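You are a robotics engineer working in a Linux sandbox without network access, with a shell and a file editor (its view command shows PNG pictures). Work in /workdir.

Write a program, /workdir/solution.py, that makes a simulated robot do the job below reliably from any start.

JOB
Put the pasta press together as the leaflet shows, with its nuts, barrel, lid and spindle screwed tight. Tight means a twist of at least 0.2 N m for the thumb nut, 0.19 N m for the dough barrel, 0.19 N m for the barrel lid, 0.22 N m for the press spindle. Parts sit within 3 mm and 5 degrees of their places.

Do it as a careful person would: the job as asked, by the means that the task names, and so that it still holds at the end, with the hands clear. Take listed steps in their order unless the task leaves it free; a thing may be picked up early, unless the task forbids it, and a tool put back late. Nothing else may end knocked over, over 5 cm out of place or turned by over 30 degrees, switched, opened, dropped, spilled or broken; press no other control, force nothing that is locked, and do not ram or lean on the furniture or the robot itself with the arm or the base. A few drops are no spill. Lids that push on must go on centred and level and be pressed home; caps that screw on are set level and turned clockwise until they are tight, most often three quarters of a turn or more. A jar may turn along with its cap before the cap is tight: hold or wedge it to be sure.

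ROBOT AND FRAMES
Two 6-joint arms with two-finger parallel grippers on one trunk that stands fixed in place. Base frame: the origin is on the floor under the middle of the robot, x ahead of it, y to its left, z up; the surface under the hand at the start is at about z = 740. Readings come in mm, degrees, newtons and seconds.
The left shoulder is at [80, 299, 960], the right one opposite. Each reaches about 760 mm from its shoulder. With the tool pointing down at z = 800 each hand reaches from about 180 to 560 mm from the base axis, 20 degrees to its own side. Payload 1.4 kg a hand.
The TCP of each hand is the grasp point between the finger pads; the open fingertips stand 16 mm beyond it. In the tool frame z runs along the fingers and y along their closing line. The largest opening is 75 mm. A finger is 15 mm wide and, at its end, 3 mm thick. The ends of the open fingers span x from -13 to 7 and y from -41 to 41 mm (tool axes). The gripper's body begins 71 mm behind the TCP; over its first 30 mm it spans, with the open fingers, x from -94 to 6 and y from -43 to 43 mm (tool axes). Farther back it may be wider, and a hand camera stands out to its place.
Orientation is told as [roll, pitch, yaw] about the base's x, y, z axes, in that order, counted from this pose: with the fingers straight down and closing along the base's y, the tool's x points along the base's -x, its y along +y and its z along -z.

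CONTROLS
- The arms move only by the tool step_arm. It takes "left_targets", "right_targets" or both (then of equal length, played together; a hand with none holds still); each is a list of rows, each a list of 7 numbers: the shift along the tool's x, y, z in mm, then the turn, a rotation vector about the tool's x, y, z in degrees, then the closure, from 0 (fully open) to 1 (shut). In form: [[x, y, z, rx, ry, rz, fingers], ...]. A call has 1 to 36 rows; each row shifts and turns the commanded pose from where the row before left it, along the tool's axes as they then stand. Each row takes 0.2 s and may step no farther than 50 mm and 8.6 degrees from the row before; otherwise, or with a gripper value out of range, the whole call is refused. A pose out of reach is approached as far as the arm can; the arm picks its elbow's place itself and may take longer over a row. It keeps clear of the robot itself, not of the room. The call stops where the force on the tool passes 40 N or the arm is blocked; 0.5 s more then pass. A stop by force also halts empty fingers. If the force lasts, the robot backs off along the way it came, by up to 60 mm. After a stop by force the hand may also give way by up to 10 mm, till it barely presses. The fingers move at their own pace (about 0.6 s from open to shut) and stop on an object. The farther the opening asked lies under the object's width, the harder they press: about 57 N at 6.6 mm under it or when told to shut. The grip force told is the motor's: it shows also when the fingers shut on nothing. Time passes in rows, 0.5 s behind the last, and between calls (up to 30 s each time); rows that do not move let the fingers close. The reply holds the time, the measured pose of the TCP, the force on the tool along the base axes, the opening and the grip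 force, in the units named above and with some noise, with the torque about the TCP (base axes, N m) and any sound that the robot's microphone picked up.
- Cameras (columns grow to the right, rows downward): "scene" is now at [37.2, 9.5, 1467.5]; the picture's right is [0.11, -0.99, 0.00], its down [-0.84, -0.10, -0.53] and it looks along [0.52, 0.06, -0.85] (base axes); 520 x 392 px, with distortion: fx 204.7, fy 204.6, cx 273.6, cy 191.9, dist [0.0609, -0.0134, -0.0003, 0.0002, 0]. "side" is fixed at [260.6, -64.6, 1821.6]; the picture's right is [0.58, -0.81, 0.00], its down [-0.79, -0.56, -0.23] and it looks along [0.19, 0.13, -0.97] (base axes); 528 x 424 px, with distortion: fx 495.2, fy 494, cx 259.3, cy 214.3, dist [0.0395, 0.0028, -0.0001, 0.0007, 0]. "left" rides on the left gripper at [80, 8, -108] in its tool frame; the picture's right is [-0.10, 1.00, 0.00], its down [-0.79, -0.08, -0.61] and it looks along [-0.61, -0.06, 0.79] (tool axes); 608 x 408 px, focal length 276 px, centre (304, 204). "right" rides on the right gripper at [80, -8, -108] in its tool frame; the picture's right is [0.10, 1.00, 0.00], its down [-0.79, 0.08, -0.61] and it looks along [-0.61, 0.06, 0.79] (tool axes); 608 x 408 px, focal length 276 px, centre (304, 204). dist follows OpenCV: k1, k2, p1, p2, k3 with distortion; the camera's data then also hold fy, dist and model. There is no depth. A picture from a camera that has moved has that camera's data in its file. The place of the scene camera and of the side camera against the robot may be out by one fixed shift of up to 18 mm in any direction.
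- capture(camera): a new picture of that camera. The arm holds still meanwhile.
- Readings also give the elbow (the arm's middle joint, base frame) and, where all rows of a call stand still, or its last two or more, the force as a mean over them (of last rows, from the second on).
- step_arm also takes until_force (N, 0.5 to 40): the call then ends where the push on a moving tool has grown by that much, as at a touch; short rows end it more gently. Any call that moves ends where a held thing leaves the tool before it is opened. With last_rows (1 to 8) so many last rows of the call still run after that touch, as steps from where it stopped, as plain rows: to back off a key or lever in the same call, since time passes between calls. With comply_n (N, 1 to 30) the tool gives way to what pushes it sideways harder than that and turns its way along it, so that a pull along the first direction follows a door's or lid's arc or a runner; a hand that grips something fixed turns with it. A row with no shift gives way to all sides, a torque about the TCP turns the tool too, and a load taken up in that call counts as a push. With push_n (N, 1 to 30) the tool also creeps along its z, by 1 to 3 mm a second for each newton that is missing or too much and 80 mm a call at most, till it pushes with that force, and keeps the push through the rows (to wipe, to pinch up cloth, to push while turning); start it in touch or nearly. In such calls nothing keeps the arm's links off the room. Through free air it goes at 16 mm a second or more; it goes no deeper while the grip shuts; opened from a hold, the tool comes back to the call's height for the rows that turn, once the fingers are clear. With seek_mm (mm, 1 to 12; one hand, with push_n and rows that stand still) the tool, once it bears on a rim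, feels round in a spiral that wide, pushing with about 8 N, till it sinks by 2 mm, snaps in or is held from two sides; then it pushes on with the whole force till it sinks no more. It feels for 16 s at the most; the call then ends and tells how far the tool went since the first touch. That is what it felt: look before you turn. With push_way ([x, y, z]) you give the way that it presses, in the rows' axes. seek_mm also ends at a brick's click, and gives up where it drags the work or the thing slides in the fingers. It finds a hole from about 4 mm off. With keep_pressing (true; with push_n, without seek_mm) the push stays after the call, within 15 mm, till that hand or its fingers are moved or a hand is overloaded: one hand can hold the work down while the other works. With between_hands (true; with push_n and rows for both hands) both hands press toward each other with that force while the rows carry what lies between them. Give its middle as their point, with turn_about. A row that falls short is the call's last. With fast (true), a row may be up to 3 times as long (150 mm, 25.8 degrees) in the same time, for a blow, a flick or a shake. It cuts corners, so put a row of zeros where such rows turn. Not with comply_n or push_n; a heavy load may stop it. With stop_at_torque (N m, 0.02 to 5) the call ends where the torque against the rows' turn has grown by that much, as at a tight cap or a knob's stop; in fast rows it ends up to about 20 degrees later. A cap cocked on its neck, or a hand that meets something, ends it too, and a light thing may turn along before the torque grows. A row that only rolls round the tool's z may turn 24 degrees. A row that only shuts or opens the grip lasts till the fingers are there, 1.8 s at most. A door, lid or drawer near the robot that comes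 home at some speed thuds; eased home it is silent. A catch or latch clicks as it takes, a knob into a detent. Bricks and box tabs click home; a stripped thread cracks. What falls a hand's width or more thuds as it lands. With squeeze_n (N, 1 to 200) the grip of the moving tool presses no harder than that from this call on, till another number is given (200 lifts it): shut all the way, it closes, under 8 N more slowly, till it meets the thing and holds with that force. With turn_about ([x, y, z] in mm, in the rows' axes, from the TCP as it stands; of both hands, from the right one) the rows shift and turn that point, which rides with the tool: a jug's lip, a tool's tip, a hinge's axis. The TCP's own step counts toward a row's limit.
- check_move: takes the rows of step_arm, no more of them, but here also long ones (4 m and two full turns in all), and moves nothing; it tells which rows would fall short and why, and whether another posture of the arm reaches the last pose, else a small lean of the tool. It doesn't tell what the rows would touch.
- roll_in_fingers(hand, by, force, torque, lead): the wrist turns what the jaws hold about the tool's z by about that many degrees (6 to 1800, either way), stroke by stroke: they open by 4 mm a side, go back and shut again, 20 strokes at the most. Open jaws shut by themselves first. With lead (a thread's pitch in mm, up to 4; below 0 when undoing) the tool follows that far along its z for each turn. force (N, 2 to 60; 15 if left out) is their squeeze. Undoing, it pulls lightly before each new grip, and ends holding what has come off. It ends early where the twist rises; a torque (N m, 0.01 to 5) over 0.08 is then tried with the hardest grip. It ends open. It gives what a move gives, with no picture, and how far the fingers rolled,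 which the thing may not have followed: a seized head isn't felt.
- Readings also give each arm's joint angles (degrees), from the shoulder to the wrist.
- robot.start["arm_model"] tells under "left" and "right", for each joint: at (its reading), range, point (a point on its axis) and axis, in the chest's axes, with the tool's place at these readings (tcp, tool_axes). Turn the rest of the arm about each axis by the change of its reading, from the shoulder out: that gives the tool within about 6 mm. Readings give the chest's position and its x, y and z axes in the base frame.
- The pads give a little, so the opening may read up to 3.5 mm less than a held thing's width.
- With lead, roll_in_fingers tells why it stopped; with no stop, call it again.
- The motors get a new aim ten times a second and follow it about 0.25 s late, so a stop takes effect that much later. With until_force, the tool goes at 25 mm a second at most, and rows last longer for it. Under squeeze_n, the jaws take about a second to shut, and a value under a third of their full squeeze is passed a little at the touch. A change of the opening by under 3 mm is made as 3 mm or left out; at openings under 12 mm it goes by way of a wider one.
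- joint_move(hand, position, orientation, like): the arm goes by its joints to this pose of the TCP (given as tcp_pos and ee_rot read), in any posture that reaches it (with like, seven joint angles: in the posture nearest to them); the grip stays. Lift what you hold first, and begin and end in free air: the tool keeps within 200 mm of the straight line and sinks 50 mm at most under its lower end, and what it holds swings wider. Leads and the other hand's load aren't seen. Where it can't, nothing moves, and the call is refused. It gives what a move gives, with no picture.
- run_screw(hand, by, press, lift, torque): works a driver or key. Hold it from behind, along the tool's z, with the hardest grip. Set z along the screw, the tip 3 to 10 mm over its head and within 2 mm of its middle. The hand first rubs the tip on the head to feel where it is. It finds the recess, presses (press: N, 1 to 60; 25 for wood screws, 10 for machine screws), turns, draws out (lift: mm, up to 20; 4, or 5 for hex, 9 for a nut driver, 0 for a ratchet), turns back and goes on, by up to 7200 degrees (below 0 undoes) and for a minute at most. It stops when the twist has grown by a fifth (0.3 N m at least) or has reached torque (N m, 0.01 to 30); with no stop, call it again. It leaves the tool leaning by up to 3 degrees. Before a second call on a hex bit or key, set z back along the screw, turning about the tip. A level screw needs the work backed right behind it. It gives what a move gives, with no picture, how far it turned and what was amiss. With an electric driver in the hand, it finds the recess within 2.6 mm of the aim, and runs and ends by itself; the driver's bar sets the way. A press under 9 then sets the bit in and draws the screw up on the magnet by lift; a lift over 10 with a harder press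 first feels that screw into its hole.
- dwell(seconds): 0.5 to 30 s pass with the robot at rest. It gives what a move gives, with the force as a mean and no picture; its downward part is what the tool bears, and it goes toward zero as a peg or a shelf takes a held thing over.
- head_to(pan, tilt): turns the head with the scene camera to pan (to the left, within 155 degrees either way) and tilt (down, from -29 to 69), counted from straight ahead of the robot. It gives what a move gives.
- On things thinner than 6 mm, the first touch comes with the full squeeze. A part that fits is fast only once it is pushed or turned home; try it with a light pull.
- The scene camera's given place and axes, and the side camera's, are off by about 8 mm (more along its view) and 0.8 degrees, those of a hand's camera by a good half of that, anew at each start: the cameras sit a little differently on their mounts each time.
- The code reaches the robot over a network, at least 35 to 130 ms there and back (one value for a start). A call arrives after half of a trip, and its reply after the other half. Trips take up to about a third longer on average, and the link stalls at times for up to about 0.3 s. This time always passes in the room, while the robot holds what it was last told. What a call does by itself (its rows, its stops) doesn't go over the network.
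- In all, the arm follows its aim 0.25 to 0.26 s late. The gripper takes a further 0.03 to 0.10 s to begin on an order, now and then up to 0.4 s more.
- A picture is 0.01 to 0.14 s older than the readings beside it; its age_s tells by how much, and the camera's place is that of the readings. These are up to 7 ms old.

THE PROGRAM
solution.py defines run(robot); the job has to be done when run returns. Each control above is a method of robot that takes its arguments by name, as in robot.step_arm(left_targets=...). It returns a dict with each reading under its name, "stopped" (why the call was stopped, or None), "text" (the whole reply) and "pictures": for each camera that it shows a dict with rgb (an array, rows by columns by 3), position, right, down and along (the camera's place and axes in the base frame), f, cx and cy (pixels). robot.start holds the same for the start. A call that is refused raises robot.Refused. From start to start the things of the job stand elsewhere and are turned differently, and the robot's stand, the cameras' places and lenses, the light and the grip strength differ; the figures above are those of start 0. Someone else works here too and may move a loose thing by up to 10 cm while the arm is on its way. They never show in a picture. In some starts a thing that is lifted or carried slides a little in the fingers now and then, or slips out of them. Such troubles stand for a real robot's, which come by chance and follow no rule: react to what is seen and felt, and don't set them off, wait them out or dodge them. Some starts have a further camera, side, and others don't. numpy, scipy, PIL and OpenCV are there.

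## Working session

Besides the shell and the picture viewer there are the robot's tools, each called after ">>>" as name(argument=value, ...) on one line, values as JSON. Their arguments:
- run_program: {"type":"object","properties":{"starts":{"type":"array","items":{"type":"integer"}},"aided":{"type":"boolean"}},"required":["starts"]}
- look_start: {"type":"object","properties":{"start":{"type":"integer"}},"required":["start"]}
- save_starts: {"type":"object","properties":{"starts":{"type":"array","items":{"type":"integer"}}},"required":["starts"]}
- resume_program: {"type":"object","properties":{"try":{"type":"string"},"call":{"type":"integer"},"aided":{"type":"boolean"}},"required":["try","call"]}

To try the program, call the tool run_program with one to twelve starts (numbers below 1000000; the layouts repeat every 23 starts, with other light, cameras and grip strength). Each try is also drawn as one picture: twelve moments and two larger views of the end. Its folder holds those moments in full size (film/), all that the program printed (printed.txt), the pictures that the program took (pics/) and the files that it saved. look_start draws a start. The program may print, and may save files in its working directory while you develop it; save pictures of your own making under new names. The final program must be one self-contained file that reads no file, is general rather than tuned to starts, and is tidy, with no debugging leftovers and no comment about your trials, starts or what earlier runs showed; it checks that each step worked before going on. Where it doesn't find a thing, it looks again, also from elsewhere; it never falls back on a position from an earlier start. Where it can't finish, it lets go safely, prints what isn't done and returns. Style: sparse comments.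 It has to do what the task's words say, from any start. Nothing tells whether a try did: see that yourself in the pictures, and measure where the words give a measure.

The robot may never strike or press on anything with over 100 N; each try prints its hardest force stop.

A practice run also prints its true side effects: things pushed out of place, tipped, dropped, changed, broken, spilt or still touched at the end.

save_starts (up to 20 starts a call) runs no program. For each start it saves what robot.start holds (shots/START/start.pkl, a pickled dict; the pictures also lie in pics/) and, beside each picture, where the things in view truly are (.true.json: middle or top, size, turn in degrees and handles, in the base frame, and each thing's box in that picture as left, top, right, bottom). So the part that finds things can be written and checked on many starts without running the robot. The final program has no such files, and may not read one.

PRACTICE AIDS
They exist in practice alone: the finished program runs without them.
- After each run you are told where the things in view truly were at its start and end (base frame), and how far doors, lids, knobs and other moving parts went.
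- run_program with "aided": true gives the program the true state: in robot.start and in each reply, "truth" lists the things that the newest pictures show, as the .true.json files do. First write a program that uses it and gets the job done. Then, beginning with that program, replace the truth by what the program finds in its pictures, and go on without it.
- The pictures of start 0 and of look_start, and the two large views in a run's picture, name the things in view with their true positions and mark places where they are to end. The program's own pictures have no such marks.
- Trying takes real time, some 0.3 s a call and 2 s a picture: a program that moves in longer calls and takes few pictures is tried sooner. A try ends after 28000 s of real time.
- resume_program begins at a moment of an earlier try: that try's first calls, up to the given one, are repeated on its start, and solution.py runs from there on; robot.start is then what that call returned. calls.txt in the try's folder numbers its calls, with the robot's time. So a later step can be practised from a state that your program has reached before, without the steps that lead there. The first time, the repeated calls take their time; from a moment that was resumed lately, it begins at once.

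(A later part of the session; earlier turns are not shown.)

```bash
cd /workdir/dev; cat src/c_vision.py
```

```text
# ---------------------------------------------------------------- pictures

MAP_CORNER, MAP_SIZE, CELL = np.array([110.0, -690.0]), (375, 640), 2.0
SCATTER = np.random.default_rng(0).normal(size=(1200, 6))


def ramp(value, low, high):
    return np.clip((value - low) / (high - low), 0, 1)


def graded(fits, sure):
    """The mean of how well each point of an outline fits; faint points count where they show."""
    return fits.sum(-1) / np.maximum(fits, sure).sum(-1)


class Picture:
    """A hand camera's picture with the readings of its arm."""

    def __init__(self, shot, side, q, lag, gap):
        self.side, self.q, self.lag, self.gap = side, q, lag, gap
        self.f, self.centre = shot["f"], np.array([shot["cx"], shot["cy"]]) - .5
        self.image = cv2.GaussianBlur(np.float32(shot["rgb"][:300]), (0, 0), .7)  # below lies the gripper
        dx, dy = (cv2.Sobel(self.image, -1, i, 1 - i, scale=1 / 8) for i in (1, 0))
        self.slopes = np.dstack([(dx * dx).sum(2), (dx * dy).sum(2), (dy * dy).sum(2)])
        self.camera = self.on_tool = self.clear = self.maps = None

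    def prepare(self, camera, on_tool):
        self.camera, self.on_tool = camera, on_tool
        fingers = np.zeros(self.image.shape[:2], np.uint8)
        for s in (1, -1):
            corners = self.pixels(apply(inv(on_tool), (FINGER + [0, self.gap / 2, 0]) * [1, s, 1]))
            for part in (corners[:9], corners[6:]):
                cv2.fillConvexPoly(fingers, cv2.convexHull(np.round(part).astype(np.int32)), 1)
        self.clear = 1 - cv2.dilate(fingers, np.ones((7, 7), np.uint8))
        self.clear[-3:] = self.clear[:3] = self.clear[:, :3] = self.clear[:, -3:] = 0

    def colour(self, name):
        """How much each pixel is of that colour, from 0 to 255, judged against the table's."""
        if self.maps is None:
            log = np.log(self.image + 8)
            tones = np.dstack([log[..., 0] - log[..., 1], log[..., 2] - log[..., 1], log[..., 1]])
            wooden = (tones[..., 0] - tones[..., 1] > .22) & (tones[..., 1] < -.1) & (self.clear > 0)
            a, b, light = cv2.split(tones - np.median(tones[wooden] if wooden.any() else tones[0], 0))
            grey = ramp(b - a, .2, .4)
            maps = dict(red=ramp(a, .15, .35), steel=grey * ramp(light, -1.3, -.9), white=grey * ramp(light, -.2, .05),
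                        brass=ramp(-b - 1.4 * a, .12, .25), dark=ramp(-light, .2, .55),
                        spotted=ramp(cv2.morphologyEx(light, cv2.MORPH_BLACKHAT, np.ones((15, 15))), .2, .5),
                        wood=ramp(-np.hypot(a, b), -.2, -.1) * ramp(light, -.6, -.35))
            maps["spotted"] = cv2.dilate(maps["spotted"], np.ones((3, 3)))
            self.maps = {key: np.uint8(255 * value) for key, value in maps.items()}
        return self.maps[name]

    def from_above(self, image, z):
        """The picture laid on the level plane at height z, in the cells of the table's map."""
        back = inv(self.camera) @ shift(*MAP_CORNER, z) @ np.diag([CELL, CELL, 1, 1])
        K = np.array([[self.f, 0, self.centre[0]], [0, self.f, self.centre[1]], [0, 0, 1]])
        flat = cv2.warpPerspective(image, K @ back[:3, [1, 0, 3]], MAP_SIZE[::-1],
                                   flags=cv2.INTER_LINEAR | cv2.WARP_INVERSE_MAP)
        depth = back[2, 0] * np.arange(MAP_SIZE[0])[:, None] + back[2, 1] * np.arange(MAP_SIZE[1]) + back[2, 3]
        return np.float32(flat) * ((depth > 30) & (depth < 600))

    def pixels(self, X):
        return X[..., :2] / np.maximum(X[..., 2:], 1) * self.f + self.centre

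    def on_plane(self, pixel, z):
        ray = self.camera[:3, :3] @ np.r_[(pixel - self.centre) / self.f, 1]
        return self.camera[:3, 3] + ray * (z - self.camera[2, 3]) / min(ray[2], -1e-3)

    @staticmethod
    def sample(image, u):
        if not u.size:
            return np.zeros(u.shape[:-1] + image.shape[2:], image.dtype)
        grid = np.clip(u, -999, 9999).astype(np.float32).reshape(-1, u.shape[-2], 2)
        return cv2.remap(image, grid, None, cv2.INTER_LINEAR).reshape(u.shape[:-1] + image.shape[2:])

    def visible(self, X, blockers):
        shown = (X[:, 2] > 30) & (self.sample(self.clear, self.pixels(X)) > 0)
        for shape, A in blockers:
            back = inv(A)
            shown &= ~hidden(apply(back, X), back[:3, 3], shape.tubes)
        return shown

    def edges(self, shape, A, blockers=None):
        """The visible outline of a shape at A: camera points, pixels, pixel normals and sureness."""
        points, ways, sure = outline(shape, inv(A)[:3, 3], 3 * norm(A[:3, 3]) / self.f)
        X, ways = apply(A, points), ways @ A[:3, :3].T
        if blockers is not None:
            shown = self.visible(X, blockers)
            X, ways, sure = X[shown], ways[shown], sure[shown]
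        u = self.pixels(X)
        t = self.pixels(X + .1 * ways) - u
        return X, u, np.c_[-t[:, 1], t[:, 0]] / (norm(t, axis=1, keepdims=True) + 1e-9), sure

    def support(self, u, n):
        """How well the picture's edges follow each point of an outline, up to 1; u may be a stack of outlines."""
        s = self.sample(self.slopes, u)
        across = s[..., 0] * n[:, 0] ** 2 + 2 * s[..., 1] * n[:, 0] * n[:, 1] + s[..., 2] * n[:, 1] ** 2
        total = s[..., 0] + s[..., 2]
        return (2 * across - total) / (total + 1e-3) * np.sqrt(total) / (np.sqrt(total) + 8)

    def best_shift(self, u, n, sure, spread):
        """The shift of an outline, within the covariance spread, that fits best, and its support."""
        reach = int(min(3 * np.sqrt(spread.diagonal().max()), 45)) + 1
        grid = np.mgrid[-reach:reach + 1, -reach:reach + 1].reshape(2, -1).T
        far = (grid @ np.linalg.inv(spread) * grid).sum(1)
        grid, far = grid[far <= 10], far[far <= 10]
        thin = slice(None, None, 1 + len(u) * len(grid) // 300000)
        scores = graded(self.support(u[thin] + grid[:, None], n[thin]), sure[thin])
        best = np.argmax(scores - .008 * far)
        return grid[best], scores[best]

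    def best_twist(self, u, n, rates, spread):
        """The change of pose, within the covariance spread, that lays an outline best on the picture's edges."""
        thin = slice(None, None, 1 + len(u) // 100)
        u, n, rates = u[thin], n[thin], rates[thin]
        profiles = self.support(u + np.arange(-14, 14.1, .5)[:, None, None] * n, n)
        profiles -= .5 * cv2.blur(profiles, (1, 9))
        values, axes = np.linalg.eigh(spread)
        root, draws = axes * np.sqrt(np.maximum(values, 0)), np.zeros((1, 6))
        for width in (1.3, .6, .3, .15):
            draws = draws[np.arange(len(SCATTER)) % len(draws)] + width * SCATTER
            index = np.clip(np.round(2 * draws @ (rates @ root).T + 28), 0, 56).astype(int)
            scores = profiles[index, np.arange(len(u))].mean(1) - .002 * (draws ** 2).sum(1)
            draws = draws[np.argsort(-scores)[:int(30 * width)]]
        return root @ draws[0]

    def edge_offsets(self, u, n, width):
        """How far along its normal the nearest strong edge lies from each point, and how clear it is."""
        steps = np.arange(-np.ceil(2.2 * width) - 1.5, np.ceil(2.2 * width) + 1.6, .5)
        colours = self.sample(self.image, u[:, None] + steps[None, :, None] * n[:, None])
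        slope = norm(colours[:, 2:] - colours[:, :-2], axis=2)
        peak = (slope[:, 1:-1] >= slope[:, :-2]) & (slope[:, 1:-1] >= slope[:, 2:])
        i, j = np.arange(len(u)), (np.sqrt(slope[:, 1:-1]) * peak * np.exp(-.5 * (steps[2:-2] / width) ** 2)).argmax(1)
        a, b, c = slope[i, j], slope[i, j + 1], slope[i, j + 2]
        offsets = steps[j + 2] + .25 * np.clip((a - c) / np.minimum(a - 2 * b + c, -1e-3), -1, 1)
        return offsets, np.clip((b - 2.5) / (2 + colours.mean((1, 2)) / 13), 0, 1) * peak[i, j]


class Thing:
    def __init__(self, kind, index):
        self.kind, self.shape, self.slot = kind, SHAPES[kind], slice(index, index + 6)
        self.parent = None  # None on the table, a side while held, or the thing it is fixed to
        self.axes = np.eye(3)
        self.known = self.fitted = False
        self.match, self.rod = None, 0


class World:
    """One Kalman filter over both arms' errors and the places of all things."""
    COUNTS = dict(base=1, dish=1, leg=3, plate=1, nut=3, die=1, barrel=1, piston=1, lid=1, spindle=1, holder=1)

    def __init__(self):
        size = len(ERROR_MEAN)
        self.slots = {1: np.arange(size), -1: np.arange(size, 2 * size)}
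        kinds = [kind for kind, count in self.COUNTS.items() for _ in range(count)]
        self.things = [Thing(kind, 2 * size + 6 * i) for i, kind in enumerate(kinds)]
        self.x = np.r_[ERROR_MEAN, ERROR_MEAN, np.zeros(6 * len(kinds))]
        self.P = np.diag(np.r_[ERROR_SPREAD, ERROR_SPREAD, np.zeros(6 * len(kinds))] ** 2)
        self.seen_from = {1: np.zeros(6), -1: np.zeros(6)}
        self.strangers = []  # tubes round whatever else stands on the table

    def all(self, kind):
        return [t for t in self.things if t.kind == kind]

    def one(self, kind):
        return self.all(kind)[0]

    def errors(self, side, x=None):
        return (self.x if x is None else x)[self.slots[side]]

    def kept(self, side, q):
        """The share of the local rest that carries over from the last picture to the posture q."""
        return .9 * np.exp(-norm(q - self.seen_from[side]) / 25)

    def tool(self, side, q, lag):
        return true_tool(side, q, lag, self.errors(side), self.kept(side, q) / .9)

    def local(self, thing, x=None):
        six = (self.x if x is None else x)[thing.slot]
        return frame(turn(six[3:]) @ thing.axes, six[:3])

    def pose(self, thing, x=None):
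        T = self.local(thing, x)
        return self.pose(thing.parent, x) @ T if isinstance(thing.parent, Thing) else T

    def place(self, thing, T, spread, parent=None):
        thing.parent, thing.axes, thing.known = parent, T[:3, :3].copy(), True
        self.x[thing.slot] = np.r_[T[:3, 3], 0, 0, 0]
        self.P[thing.slot] = self.P[:, thing.slot] = 0
        self.loosen(thing, spread)

    def stand(self, thing, xy, yaw, spread, yaw_spread=5):
        self.place(thing, frame(rz(yaw), [xy[0], xy[1], TABLE]),
                   [spread, spread, .1, .03, .03, yaw_spread if thing.shape.period else 0])

    def lay(self, thing, T, spread):
        """Notes that a thing is loose at T, be it toppled or perched on the press."""
        if toppled(T) or T[2, 3] > TABLE + 8:
            self.place(thing, T, [spread, spread, 1, 2, 2, 4])
        else:
            self.stand(thing, T[:2, 3], heading(T[:, 0]), spread)

    def with_riders(self, thing):
        """One shape for a thing and all that is fixed to it."""
        parts = [(thing.shape, np.eye(4))] + [(t.shape, self.local(t)) for t in self.things if t.parent is thing]
        if len(parts) == 1:
            return thing.shape
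        return Shape([moved(edge, T) for shape, T in parts for edge in shape.edges],
                     [tube for shape, T in parts for tube in tubes_at(shape, T)], thing.shape.patches, 360)

    def loosen(self, thing, spread):
        self.P[thing.slot, thing.slot] += np.diag(np.square(spread))

    def doubt(self, share):
        """Takes back some certainty before the same pictures are used again."""
        for slot in self.slots.values():
            self.P[slot, slot] += (share * ERROR_SPREAD) ** 2

    def cameras(self, pic, x):
        errors = self.errors(pic.side, x)
        on_tool = mount(pic.side, errors)
        return true_tool(pic.side, pic.q, pic.lag, errors) @ on_tool, on_tool

    def in_camera(self, thing, cameras, x):
        """A thing's frame as the camera has it; None stands for the fingers."""
        if thing is None:
            return inv(cameras[1])
        return inv(cameras[thing.parent in (1, -1)]) @ self.pose(thing, x)

    def twists(self, pic, things, x):
        """For each thing, how its place before the camera changes with the filter's state."""
        here = self.cameras(pic, x)
        moved = [(i, self.cameras(pic, x + .01 * (np.arange(len(x)) == i))) for i in self.slots[pic.side]]
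        out = {}
        for thing in things:
            B, back = np.zeros((6, len(x))), inv(self.in_camera(thing, here, x))
            own = [t for t in (thing, getattr(thing, "parent", None)) if isinstance(t, Thing)]
            changes = [(i, self.in_camera(thing, c, x)) for i, c in moved]
            changes += [(i, self.in_camera(thing, here, x + .01 * (np.arange(len(x)) == i)))
                        for t in own for i in range(t.slot.start, t.slot.stop)]
            for i, A in changes:
                D = A @ back
                B[:, i] = np.r_[D[:3, 3], (D[2, 1] - D[1, 2]) / 2, (D[0, 2] - D[2, 0]) / 2, (D[1, 0] - D[0, 1]) / 2] * 100
            out[thing] = B
        return out

    def scene(self, pic, x=None):
        """The frames of the known things before the camera."""
        cameras = (pic.camera, pic.on_tool) if x is None else self.cameras(pic, x)
        frames = {t: self.in_camera(t, cameras, x) for t in self.things
                  if t.known and t.parent != -pic.side and getattr(t.parent, "known", True)}
        return {t: A for t, A in frames.items() if A[2, 3] > 20}

    @staticmethod
    def blockers(frames, A, shape, but=None):
        def near(t, B):
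            apart = norm(cross(A[:3, 3], B[:3, 3])) / max(norm(A[:3, 3]), norm(B[:3, 3]))
            return apart < shape.radius + shape.height + t.shape.radius + t.shape.height
        return [(t.shape, B) for t, B in frames.items() if t is not but and near(t, B)]

    def find_heading(self, pic, thing):
        """Turns a thing about its axis to where it fits the picture best."""
        pic.prepare(*self.cameras(pic, self.x))
        A = self.in_camera(thing, (pic.camera, pic.on_tool), self.x)
        blockers = self.blockers(self.scene(pic), A, thing.shape, thing)

        def support(angle):
            _, u, n, sure = pic.edges(thing.shape, A @ frame(rz(angle)), blockers)
            if len(u) < 8:
                return 0
            step, _ = pic.best_shift(u, n, sure, np.eye(2) * (1.5 * pic.f / A[2, 3]) ** 2)
            return (pic.support(u + step, n) - .1).sum() - abs(angle) / 45

        half = thing.shape.period // 2
        thing.axes = thing.axes @ rz(max(range(-half, half + 1, 3), key=support))

    def observe(self, pic):
        """Fits the known things to a picture. Each thing's match tells how well it fits, None if unseen."""
        rest = self.slots[pic.side][REST]
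        kept = self.kept(pic.side, pic.q)
        self.x[rest] *= kept
        self.P[rest] *= kept
        self.P[:, rest] *= kept
        self.P[rest, rest] += (1 - kept ** 2) * ERROR_SPREAD[REST] ** 2
        self.seen_from[pic.side] = pic.q
        pic.prepare(*self.cameras(pic, self.x))
        for thing in self.things:
            thing.match = None
        frames = self.scene(pic)
        shown = [t for t, A in frames.items()
                 if A[2, 3] < 650 and len(pic.edges(t.shape, A, self.blockers(frames, A, t.shape, t))[0]) >= 12]
        shown.sort(key=lambda t: -t.shape.radius / norm(frames[t][:3, 3]))
        if not any(t.parent == pic.side for t in self.things):
            shown.insert(0, None)
        while shown:
            x, P, matches = self.fit(pic, shown)
            for thing in filter(None, shown):
                thing.match = matches[thing]
            poor = [t for t in shown if matches[t] < .5]
            if not poor:
                self.x, self.P = x, P
                break
            shown.remove(min(poor, key=matches.get))
        pic.prepare(*self.cameras(pic, self.x))

    def reconsider(self, pic, thing, spread):
        """Fits a picture again with a thing's place in doubt; keeps the result if it is clearly better."""
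        x, P, matches = self.x.copy(), self.P.copy(), {t: t.match for t in self.things}
        self.loosen(thing, spread)
        self.observe(pic)
        if (thing.match or 0) < max((matches[thing] or 0) + .07, .5):
            self.x, self.P = x, P
            for t in self.things:
                t.match = matches[t]

    def outlines(self, pic, things, x):
        frames, cameras = self.scene(pic, x), self.cameras(pic, x)
        for thing in things:
            A = self.in_camera(thing, cameras, x)
            if thing is None:
                edges = pic.edges(finger_edges(pic.gap), A)
                yield thing, *(values[edges[1][:, 1] < 290] for values in edges)
            else:
                yield thing, *pic.edges(thing.shape, A, self.blockers(frames, A, thing.shape, thing))

    def fit(self, pic, things):
        def rates(X, n):
            G = np.c_[n * pic.f / X[:, 2:], -(n * X[:, :2]).sum(1) * pic.f / X[:, 2] ** 2]
            return np.c_[G, np.cross(X, G)]

        x, P, twists = self.x.copy(), self.P.copy(), self.twists(pic, things, self.x)
        for thing, B in twists.items():
            _, X, u, n, sure = next(self.outlines(pic, [thing], x))
            if len(X) < 8:
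                continue
            J = rates(np.tile(X.mean(0), (2, 1)), np.eye(2)) @ B
            spread = J @ P @ J.T
            if spread.trace() > 18:
                step, support = pic.best_shift(u, n, sure, spread)
                if support > .15:
                    gain = P @ J.T @ np.linalg.inv(spread + 4 * np.eye(2))
                    x, P = x + gain @ step, P - gain @ J @ P
                    _, X, u, n, sure = next(self.outlines(pic, [thing], x))
            G, spread = rates(X, n), B @ P @ B.T
            if len(X) >= 8 and (G @ spread * G).sum(1).mean() > .5:
                H = 15 * G.T @ G / len(G)
                gain = P @ B.T @ np.linalg.inv(np.eye(6) + H @ spread) @ H
                x, P = x + gain @ pic.best_twist(u, n, G, spread), P - gain @ B @ P
        matches = dict.fromkeys(things, 0.0)
        for width in (1.8, 1.3, 1):
            lines = [(t, rates(X, n) @ twists[t], *pic.edge_offsets(u, n, width), sure)
                     for t, X, u, n, sure in self.outlines(pic, things, x) if len(X) >= 8]
            if not lines:
                break
            J, e = np.vstack([line[1] for line in lines]), np.concatenate([line[2] for line in lines])
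            # Neighbouring points share their errors, so a thing counts as a few points only.
            w = np.concatenate([line[3] * line[4] ** .5 * min(1, 25 / line[4].sum()) for line in lines]) / (.45 * width) ** 2
            used = np.flatnonzero(abs(J).sum(0))
            J, before = J[:, used], (x - self.x)
            change = before
            for _ in range(3):
                W = w / (1 + ((e - J @ (change - before)[used]) / (.6 * width)) ** 2)
                H = J.T @ (J * W[:, None])
                gain = self.P[:, used] @ np.linalg.inv(np.eye(len(used)) + H @ self.P[np.ix_(used, used)])
                change = gain @ (J.T @ (W * (e + J @ before[used])))
            x, P = self.x + change, self.P - gain @ H @ self.P[used]
            for thing, Jt, et, wt, sure in lines:
                matches[thing] = graded(wt * (abs(et - Jt @ (change - before)) < 1), sure)
        return x, (P + P.T) / 2, matches
```

```bash
cd /workdir/dev; cat src/d_finding.py src/e_arm.py
```

```text
# ---------------------------------------------------------------- finding things

def annulus(inner, outer):
    reach = int(outer / CELL) + 1
    r = CELL * np.hypot(*np.mgrid[-reach:reach + 1, -reach:reach + 1])
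    kernel = np.float32(ramp(r - inner, -1, 1) * ramp(outer - r, -1, 1) if inner else ramp(outer - r, -1, 1))
    return kernel / kernel.sum()


def peaks(score, least):
    """The highest spots of a map of the table, as (score, xy)."""
    cells = np.argwhere((score == cv2.dilate(score, np.ones((13, 13)))) & (score > least))
    return sorted(((score[tuple(c)], MAP_CORNER + CELL * c) for c in cells), key=best_first)[:8]


def best_first(scored):
    return -scored[0]


def hints(pic, shape, floor=TABLE):
    """Places where the picture has the colours of an upright shape."""
    def share(name, inner, outer, z):
        kernel = annulus(inner, outer)
        shown = cv2.filter2D(pic.from_above(pic.clear, floor + z), -1, kernel)
        coloured = cv2.filter2D(pic.from_above(pic.colour(name) * pic.clear, floor + z), -1, kernel)
        return coloured / (255 * np.maximum(shown, .7))

    score = np.prod([share(*patch) for patch in shape.patches], 0)
    name, _, outer, z = shape.patches[0]
    if name != "wood" and floor == TABLE:
        score *= 1 - .9 * share(name, 1.2 * outer + 7, 1.2 * outer + 15, z)
    return peaks(cv2.GaussianBlur(score, (0, 0), 1), .25)


def unexplained(world, pics, free):
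    """Spots on the once bare table where the pictures show edges that belong to no known thing."""
    logs = count = 0
    for pic in pics:
        clear = pic.clear.copy()
        for thing, A in world.scene(pic).items():
            rims = part_balls(thing.shape, A)[:, :3]
            if rims[:, 2].min() > 20:
                cv2.fillConvexPoly(clear, cv2.convexHull(np.int32(pic.pixels(rims))), 0)
        clear = cv2.erode(clear, np.ones((7, 7)))
        slope = np.sqrt(pic.slopes[..., 0] + pic.slopes[..., 2]) / (pic.image.mean(2) + 20)
        edges, shown = (cv2.GaussianBlur(pic.from_above(image, TABLE + 14) * (free > 4), (0, 0), 6)
                        for image in (ramp(slope, .04, .1) * clear, clear))
        logs, count = logs + shown ** 2 * np.log(edges / (shown + .1) + .02), count + shown ** 2
    return peaks(np.exp((logs + .3 * np.log(.02)) / (count + .3)), .06)


def likeness(world, pic, shape, T, slack, frames, by_colour):
    """How well a shape near the frame T explains a picture, with the shift that it asks for; None if unseen."""
    A = inv(pic.camera) @ T
    middle = apply(A, [[0, 0, shape.patches[0][3]]])
    if not 40 < middle[0, 2] < 600 or norm(pic.pixels(middle) - pic.centre) > 330:
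        return None
    X, u, n, sure = pic.edges(shape, A)
    blockers = world.blockers(frames, A, shape)
    shown = pic.visible(X, blockers)
    if np.average(shown, weights=sure) < .65:
        return None
    step, score = pic.best_shift(u[shown], n[shown], sure[shown], np.eye(2) * (slack * pic.f / middle[0, 2]) ** 2)

    def share(name, inner, outer, z, blockers):
        spots = np.vstack([circle(inner + (outer - inner) * k, 12, 60 * k) for k in (.2, .5, .8)])
        X = apply(A, np.c_[spots, np.full(len(spots), z)])
        X = X[pic.visible(X, blockers)]
        return pic.sample(pic.colour(name), pic.pixels(X) + step).mean() / 255 if len(X) >= 6 else .6

    if by_colour:
        score *= .25 + .75 * min(share(*patch, blockers) for patch in shape.patches)
    if by_colour and T[2, 3] < TABLE + 1:
        score *= ramp(share("wood", shape.radius + 5, shape.radius + 15, 0, blockers + [(shape, A)]), 0, .6)
    top = apply(pic.camera, middle[0])
    return max(score, 0), (pic.on_plane(pic.pixels(middle)[0] + step, top[2]) - top)[:2]


def verdict(world, scenes, shape, T, slack, by_colour=True):
    """The score of a place over all pictures, and the place made better."""
    fits = [fit for pic, frames in scenes if (fit := likeness(world, pic, shape, T, slack, frames, by_colour))]
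    if not fits:
        return 0, T
    scores = np.array([fit[0] for fit in fits])
    score = (scores ** 2).sum() / (scores.sum() + .1) * min(1, .3 + np.mean(scores > .2))
    return score, shift(*np.average([fit[1] for fit in fits], 0, scores ** 3 + 1e-9), 0) @ T


def best_turn(world, pics, shape, xy, slack):
    def score(yaw):
        return verdict(world, scenes, shape, resting(shape, xy, yaw), slack)[0]

    scenes = [(pic, {}) for pic in sorted(pics, key=lambda pic: norm(pic.camera[:2, 3] - xy))[:10]]
    return max(max(range(0, shape.period, 4), key=score) + np.arange(-2, 3), key=score)


def best_pose(world, pics, thing, xy):
    """Of all the ways to rest on the table near xy, the one whose edges fit the pictures best."""
    def judge(scenes, T, slack):
        return verdict(world, scenes, shape, T, slack, False)

    shape, scenes, fits = thing.shape, [(pic, world.scene(pic)) for pic in pics], []
    for tip in (0, *TIPS.get(thing.kind, ())):
        yaws = range(0, 360 if tip % 180 else shape.period or 1, 10)
        for scene in scenes[:2]:
            rough = sorted((judge([scene], resting(shape, xy, yaw, tip), 8) for yaw in yaws), key=best_first)
            for _, T in rough[:3]:
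                middle = apply(T, UP * shape.height / 2)
                fits += [judge(scenes, spun(T, middle, angle), 1.5) for angle in (-4, 0, 4)]
    TRACE("best pose", [(round(lean(T)), round(s, 2)) for s, T in sorted({round(lean(f[1])): f for f in sorted(fits, key=best_first)[::-1]}.values(), key=best_first)])
    return min(fits, key=best_first)[1]


def candidates(world, pics, thing, slack, floor=TABLE):
    """Likely places of an upright part on the table or, on a higher floor, on the press, as (score, frame)."""
    def vacant(xy):
        if floor == TABLE:
            return all(norm(xy - p) > t.shape.core for t, p in places.items() if t.parent is None)
        return (norm(xy - places[world.one("base")]) < DISC.radius
                and all(norm(xy - p) > shape.core for t, p in places.items() if t.kind == thing.kind))

    shape, scenes = world.with_riders(thing), [(pic, world.scene(pic)) for pic in pics]
    places, tried, found = {t: world.pose(t)[:2, 3] for t in world.things if t.known}, [], []
    for _, xy, pic in sorted(((*hint, pic) for pic in pics for hint in hints(pic, shape, floor)), key=best_first):
        if vacant(xy) and sum(norm(xy - p) < 6 + slack for p in tried) < 2:
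            tried.append(xy)
            score, T = min((verdict(world, [(pic, {})], shape, resting(shape, xy, yaw, 0, floor), 2.5)
                            for yaw in range(0, shape.period or 1, int(np.clip(shape.period / 18, 1, 10)))), key=best_first)
            if score > .15:
                found.append(verdict(world, scenes, shape, T, slack))
    return found


def locate(world, pics, slack, least=.3):
    """Gives the things whose places are not known the best free candidates."""
    kinds = {t.kind: t for t in world.things if not t.known}
    found = [(*c, kind) for kind, thing in kinds.items() for c in candidates(world, pics, thing, slack)]
    taken = []
    for score, T, kind in sorted(found, key=best_first):
        xy, thing = T[:2, 3], next((t for t in world.all(kind) if not t.known), None)
        if thing and score > least and all(norm(xy - p) > .8 * (r + thing.shape.core) for p, r in taken):
            shape, yaw = world.with_riders(thing), heading(world.pose(thing)[:, 0])
            if shape.period:
                yaw += wrap(best_turn(world, pics, shape, xy, 1.5) - yaw, shape.period)
            world.stand(thing, xy, yaw, slack + 1)
            taken.append((xy, shape.core))


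def calibrate(world, pics):
    """Learns the arms' errors and the parts' places together, beginning with the base's red disc."""
    def go_through():
        for pic in sorted(pics, key=lambda pic: norm(pic.camera[:3, 3] - world.pose(base)[:3, 3])):
            world.observe(pic)

    base = world.one("base")
    for pic in pics:
        world.observe(pic)
    spots = [xy for pic in pics for score, xy in hints(pic, DISC)[:1] if score > .5]
    if not spots:
        return
    base.shape = DISC
    world.stand(base, np.median(spots, 0), 0, 25)
    for slack, least in ((5, .45), (2, .3), (1.5, .3)):
        go_through()
        go_through()
        locate(world, pics, slack, least)
        world.doubt(.3)
        if slack == 2:
            base.shape, xy = SHAPES["base"], world.pose(base)[:2, 3]
            world.stand(base, xy, best_turn(world, pics, base.shape, xy, 1), 2, 2)
    go_through()


# ---------------------------------------------------------------- clearance

@cache
def gripper_balls(gap):
    """Balls (x, y, z, radius) in the tool frame that fill the fingers, the gripper's body and the camera."""
    balls = []
    for z in (14.5, 9, 3, -4, -12, -21, -31, -42, -54):
        radius = np.interp(-z, [-15, 16, 53], [1.5, 3.2, 11.5])
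        far = np.interp(-z, [-16.5, 2, 48, 64], [-3, -18, -48, -58])
        count = int((8 - far) / max(1.6 * radius, 6)) + 2
        balls += [(x, s * (gap / 2 + radius), z, radius)
                  for x in np.linspace(far + radius, 8 - radius, count) for s in (1, -1)]
    wide = max(gap / 2 + 24, 45) - 16
    balls += [(x, y, z, 17) for x in (-8, -32, -56, -79) for y in np.linspace(-wide, wide, 5) for z in (-80, -98)]
    balls += [(-44, 0, z, 42) for z in (-125, -160)] + [(20, 0, -115, 18), (48, 0, -120, 22)]
    balls += [(76, y, -116, 25) for y in (-14, 0, 14)]
    return np.array(balls)


def part_balls(shape, T):
    rims = [np.c_[circle(outer, int(np.clip(outer / 1.5, 6, 24))) + [x, y], np.zeros(int(np.clip(outer / 1.5, 6, 24)))]
            + [0, 0, z] for x, y, _, outer, foot, top in shape.tubes for z in (foot, top)]
    points = apply(T, np.vstack(rims))
    return np.c_[points, np.zeros(len(points))]


BODY = (-9840, 0, 0, 10000, 0, 861)  # the robot's own stand, as one wide tube


def obstacles(world, but=()):
    """The things that are not held, as upright tubes in the base frame."""
    tubes = [BODY] + world.strangers
    for thing in world.things:
        if thing.known and thing not in but and thing.parent not in (1, -1):
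            tubes += tubes_at(thing.shape, world.pose(thing))
    return np.array(tubes).reshape(-1, 6)


def clearance(balls, tubes):
    low, high = balls[:, :3].min(0) - 50, balls[:, :3].max(0) + 50
    tubes = tubes[(tubes[:, :2] + tubes[:, 3:4] > low[:2]).all(1) & (tubes[:, :2] - tubes[:, 3:4] < high[:2]).all(1)]
    balls = balls[balls[:, 2] - balls[:, 3] < tubes[:, 5].max(initial=0) + 30]
    if not len(balls):
        return 999.0
    r = norm(balls[:, None, :2] - tubes[:, :2], axis=2)
    across = np.maximum(r - tubes[:, 3], np.where(tubes[:, 2] > 0, tubes[:, 2] - r, -999))
    along = np.maximum(tubes[:, 4] - balls[:, 2:3], balls[:, 2:3] - tubes[:, 5])
    apart = np.hypot(np.maximum(across, 0), np.maximum(along, 0)) + np.minimum(np.maximum(across, along), 0)
    return (apart - balls[:, 3:]).min()


def between(A, B, share):
    return frame(turn(share * turn_of(B[:3, :3] @ A[:3, :3].T)) @ A[:3, :3], (1 - share) * A[:3, 3] + share * B[:3, 3])


def raised(T, by):
    return shift(0, 0, by) @ T


def backed(T, by):
    """The tool's frame drawn back along its fingers and, the more it leans, upward."""
    return raised(T @ shift(0, 0, -by), .4 * by * norm(T[:2, 2]))


def spun(T, axis, angle):
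    """The frame T turned clockwise about an upright axis."""
    return shift(*axis[:2], 0) @ frame(rz(-angle)) @ shift(*-axis[:2], 0) @ T


# ---------------------------------------------------------------- moving an arm

class Arm:
    """Moves one arm in true coordinates and works against its joints' friction."""
    PULSE_GAIN = np.array([.6, .75, .6, .55, .45, .5])
    TRAIL = np.array([.3, 1.3, 1.05, 1.4, 1.05, .95])  # how far a moving joint trails its command
    GIVE = np.array([0, .025, .07, .31, .31, .31])  # degrees for each N mm of load per degree
    WEIGHTS = dict(plate=3.5, nut=.5, die=1.5, barrel=2.5, lid=.8, spindle=1.5, dish=.5, piston=.4, leg=.1)

    def __init__(self, rig, name):
        self.rig, self.world, self.name, self.side = rig, rig.world, name, SIDES[name]
        self.breakaway = np.array([1.05, 2.3, 1.7, 1.8, 1.55, 1.4])  # the pulse that just moves a resting joint
        self.opening, self.held, self.taken_by = 75.0, None, None
        self.q = self.aim = self.gap = self.force = self.moment = self.squeeze = None

    def read(self, reply):
        R = Rotation.from_euler("xyz", reply[self.name + "_ee_rot"], degrees=True).as_matrix() @ DOWN
        q = inverse(self.side, frame(R, reply[self.name + "_tcp_pos"]))
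        if q is None or q[2] < BEND + 8:
            j = reply[self.name + "_joint angles"]
            q = np.array([-self.side * j[0], j[1], j[3], j[4], self.side * (90 - j[5]), -self.side * j[6]])
        self.q, self.gap, self.squeeze = q, reply[self.name + "_finger_gap"], reply[self.name + "_gripper_force"]
        self.force, self.moment = np.array(reply[self.name + "_force"]), np.array(reply[self.name + "_moment"])
        if self.aim is None:
            self.aim = q

    def tool(self):
        return self.world.tool(self.side, self.q, self.q - self.aim)

    def joints(self, T, lag=np.zeros(6), rounds=3):
        """The readings at which the tool truly is at T; None out of reach."""
        near = T @ inv(self.tool()) @ forward(self.side, self.q)
        for _ in range(rounds):
            q = inverse(self.side, near)
            if q is None:
                return None
            near = near @ inv(self.world.tool(self.side, q, lag)) @ T
        return inverse(self.side, near)

    def holding(self, q):
        """The command at which the joints rest at q."""
        if self.held:
            middle = apply(self.world.local(self.held), UP * self.held.shape.height / 2)
            q = q + self.GIVE * self.WEIGHTS[self.held.kind] * self.rates(middle, q)[2]
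        return q - [0, .3, .15, 0, 0, 0]

    @staticmethod
    def drag(q):
        """The shoulder's friction grows as the arm stretches out."""
        return np.eye(6)[1] * 1.1 * (levers(q)[0] - .7)

    def balls(self, q, T, gap, load=None):
        elbow, first, second, nominal = links(self.side, q)
        own = gripper_balls(round(gap))
        limb = [first + k * (elbow - first) for k in (0, .2, .4, .7)] + [second]
        balls = [np.c_[apply(T, own[:, :3]), own[:, 3]], np.c_[apply(T @ inv(nominal), limb), np.full(5, 48)]]
        if load:
            balls.append(part_balls(load.shape, T @ self.world.local(load)))
        return np.vstack(balls)

    def row_count(self, start, end, most=7.8):
        D = inv(forward(self.side, start)) @ forward(self.side, end)
        return int(max(norm(D[:3, 3]) / 44, norm(turn_of(D[:3, :3])) / most, abs(end - start).max() / most)) + 1

    def send(self, aims, opening=None, **options):
        """Plays joint aims, a row each unless they lie too far apart. Returns why it stopped, if it did.

        A new opening is set first, with the arm at rest."""
        rows = []
        for i, aim in enumerate(aims if opening is None else [self.holding(self.q)] * 2 + list(aims)):
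            if i == 1 and opening is not None:
                self.opening = opening
            aim = np.clip(aim, LOWEST - 1.7, HIGHEST + 1.7)
            count = self.row_count(self.aim, aim, 20 if options.get("fast") else 7.8)
            for q in np.linspace(self.aim, aim, count + 1)[1:]:
                D, self.aim = inv(forward(self.side, self.aim)) @ forward(self.side, q), q
                rows.append([*map(float, D[:3, 3]), *map(float, turn_of(D[:3, :3])), 1 - self.opening / 75])
        for i in range(0, len(rows), 36):
            reply = self.rig.call("step_arm", **{self.name + "_targets": rows[i:i + 36]}, **options)
            stopped = reply["stopped"] or ("out of reach" in reply["text"] and "out of reach")
            if stopped:
                TRACE("send stopped", [line for line in reply["text"].splitlines() if "reach" in line], self.force, self.moment)
                self.sync()
                return stopped
        return None

    def sync(self):
        """Makes the commanded pose known again; any stop resets it, for both arms."""
        self.aim = np.clip(self.q, LOWEST, HIGHEST)
        T = forward(self.side, self.aim)
        angles = Rotation.from_matrix(T[:3, :3] @ DOWN).as_euler("xyz", degrees=True)
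        self.rig.call("joint_move", hand=self.name, position=T[:3, 3].tolist(), orientation=angles.tolist())

    def follow(self, path, **options):
        """Goes through joint readings, each joint led by as much as it trails. Tells if the twist stopped it."""
        for _ in range(2):
            aims, at, ways = [], self.q, np.zeros(6)
            for q in path:
                ways = np.where(abs(q - at) > .04, np.sign(q - at), ways)
                aims.append(self.holding(q) + ways * (self.TRAIL + self.drag(q)))
                at = q
            stopped = self.send(aims + aims[-1:], **options)
            if not stopped or "stop_at_torque" in options and "torque" in stopped:
                return bool(stopped)
            if stopped != "out of reach":
                break
            path = path[np.argmin([norm(q - self.q) for q in path]):]
        raise Setback(f"the {self.name} arm was stopped: {stopped}")

    def line(self, start, goal, step):
        D = inv(start) @ goal
        count = int(max(norm(D[:3, 3]) / step, norm(turn_of(D[:3, :3])) / 7)) + 1
        return [self.near(between(start, goal, k / count)) for k in range(1, count + 1)]

    def arc(self, start, axis, angle, step):
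        """Joint readings that turn the tool clockwise about an upright axis, beginning gently."""
        angles = np.cumsum(np.minimum(5 * np.arange(1, 40), step))
        angles = np.sign(angle) * np.r_[angles[angles < abs(angle) - 2], abs(angle)]
        return [self.near(spun(start, axis, a)) for a in angles]

    def glide(self, goal, step=15):
        self.follow(self.line(self.tool(), goal, step))

    def near(self, T):
        """Joint readings for T or, out of reach, for a pose drawn in and leaning forward, or else the nearest."""
        def miss(q):
            M = self.world.tool(self.side, q, np.zeros(6))
            return np.r_[M[:3, 3] - T[:3, 3], 2 * turn_of(M[:3, :3] @ T[:3, :3].T)]

        out = rz(heading(T[:3, 3] - shoulder(self.side)))
        for k in range(25):
            q = self.joints(frame(out @ ry(-2 * k) @ out.T @ T[:3, :3], T[:3, 3] - 4 * k * out[:, 0]), rounds=2)
            if spare(q) > 0:
                return q
        return least_squares(miss, np.clip(self.q, LOWEST + 1, HIGHEST - 1), bounds=(LOWEST, HIGHEST), ftol=1e-3).x

    def travel(self, goal):
        """Goes up, across and down to the goal, clear of all that is known."""
        def column(T, top):
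            count = int(np.ceil((top - T[2, 3]) / 30))
            return [self.near(raised(T, by)) for by in np.linspace(0, top - T[2, 3], count + 1)]

        start, tubes, best = self.tool(), np.vstack([obstacles(self.world), (0, 0, 0, 2000, 0, TABLE - 12)]), None
        for rise in (0, 25, 50, 80, 110, 145, 180, 220):
            top = min(max(start[2, 3], goal[2, 3]) + rise, 1060)
            up, down = column(start, max(top, start[2, 3])), column(goal, max(top, goal[2, 3]))[::-1]
            way = norm(forward(self.side, up[-1])[:3, 3] - forward(self.side, down[0])[:3, 3])
            count = int(max(way / 14, abs(up[-1] - down[0]).max() / 4)) + 1
            room = min(clearance(self.balls(q, self.world.tool(self.side, q, np.zeros(6)),
                                            max(self.gap, self.opening), self.held), tubes)
                       for q in np.linspace(up[-1], down[0], count + 1))
            if best is None or room > best[0]:
                best = room, up[1:] + list(np.linspace(up[-1], down[0], count // 3 + 2)[1:]) + down[1:]
            if room > 20 or (room > 3 and way < 15 and count < 3):
                break
        self.follow(best[1])

    def rates(self, point, q):
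        """How a point on the tool and the tool's axes move with each joint."""
        T = forward(self.side, q)
        moved = [forward(self.side, q + .1 * unit) for unit in np.eye(6)]
        return np.array([np.r_[apply(M, point) - apply(T, point), turn_of(M[:3, :3] @ T[:3, :3].T)] for M in moved]).T * 10

    def pulse(self, change):
        """Moves joints by a fraction of a degree with a one-row pulse, and leaves them at rest."""
        before, wanted = self.q, abs(change) > .05
        size = np.sign(change) * wanted * (self.breakaway + self.drag(before) + np.minimum(abs(change) / self.PULSE_GAIN, 3))
        rest = self.holding(before)
        aims = [rest + size, rest + change * wanted]
        if self.row_count(self.aim, aims[0]) + self.row_count(*aims) > 2:
            aims = [rest]
            for joints in ([1, 1, 0, 0, 0, 0], [0, 0, 1, 0, 1, 0], [0, 0, 0, 1, 0, 1]):
                aims += [aims[-1] + size * joints, aims[-1] + change * wanted * joints]
        if self.send(aims) not in (None, "out of reach"):
            raise Setback(f"the {self.name} arm was stopped")
        excess = ((self.q - before) * np.sign(change) - abs(change)) / (abs(change) + .25)
        self.breakaway = np.clip(self.breakaway - .3 * wanted * np.clip(excess, -1, 1), .8, 3)

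    def settle(self, goal, point=(0, 0, 0), across=1.0, along=1.5, twist=3.0, tilt=1.2, tries=7, dip=0):
        """Brings a point on the tool to where it is with the tool at goal, or so that a dip will."""
        limits = np.array([across, across, along, tilt, tilt, twist])
        for _ in range(tries):
            T, J = self.tool(), self.rates(point, self.q)
            error = np.r_[apply(goal, point) - apply(T, point), turn_of(goal[:3, :3] @ T[:3, :3].T)]
            if dip:
                error[:2] -= J[:2, 1] * error[2] / J[2, 1]
                error[2:] -= J[2:, 1] * -dip / J[2, 1]
            TRACE("settle", error)
            if max(norm(error[:2]) / across, *(abs(error[2:]) / limits[2:])) < 1:
                return True
            weighted, effort = J / limits[:, None], np.diag([3, 1.5, 1.8, .8, .5, .5]) ** 2
            change = np.linalg.solve(weighted.T @ weighted + effort / max(1, norm(error / limits) / 3) ** 2,
                                     weighted.T @ (error / limits))
            if abs(change).max() > 1.5:
                self.follow([self.q + change])
            else:
                self.pulse(change)
        return False

    def dip(self, depth):
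        """Lowers the tool by the shoulder joint alone; the other joints rest in their friction."""
        change = np.eye(6)[1] * -depth / self.rates((0, 0, 0), self.q)[2, 1]
        self.follow(np.linspace(self.q, self.q + change, int(abs(depth) / 3) + 2)[1:])

    def relax(self):
        """Takes the command back to where the arm stands."""
        self.send([self.holding(self.q)] * 2)

    def grip(self, opening):
        self.send([], opening)

    def grips(self, slack=4.5):
        """Whether the shut fingers stand as far apart as the thing that they came for is wide."""
        return max(self.taken_by.hold.width - slack, 1) < self.gap < self.taken_by.hold.width + 3

    def look(self):
        shot = self.rig.call("capture", camera=self.name)["pictures"][self.name]
        return Picture(shot, self.side, self.q, self.q - self.aim, self.gap)


class Rig:
    def __init__(self, robot):
        self.robot, self.world = robot, World()
        self.arms = [Arm(self, name) for name in SIDES]
        for arm in self.arms:
            arm.read(robot.start)

    def call(self, control, **arguments):
        try:
            reply = getattr(self.robot, control)(**arguments)
        except self.robot.Refused as refusal:
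            raise Setback(f"{control} was refused: {refusal}") from refusal
        if "left_tcp_pos" in reply:
            for arm in self.arms:
                arm.read(reply)
        return reply
```

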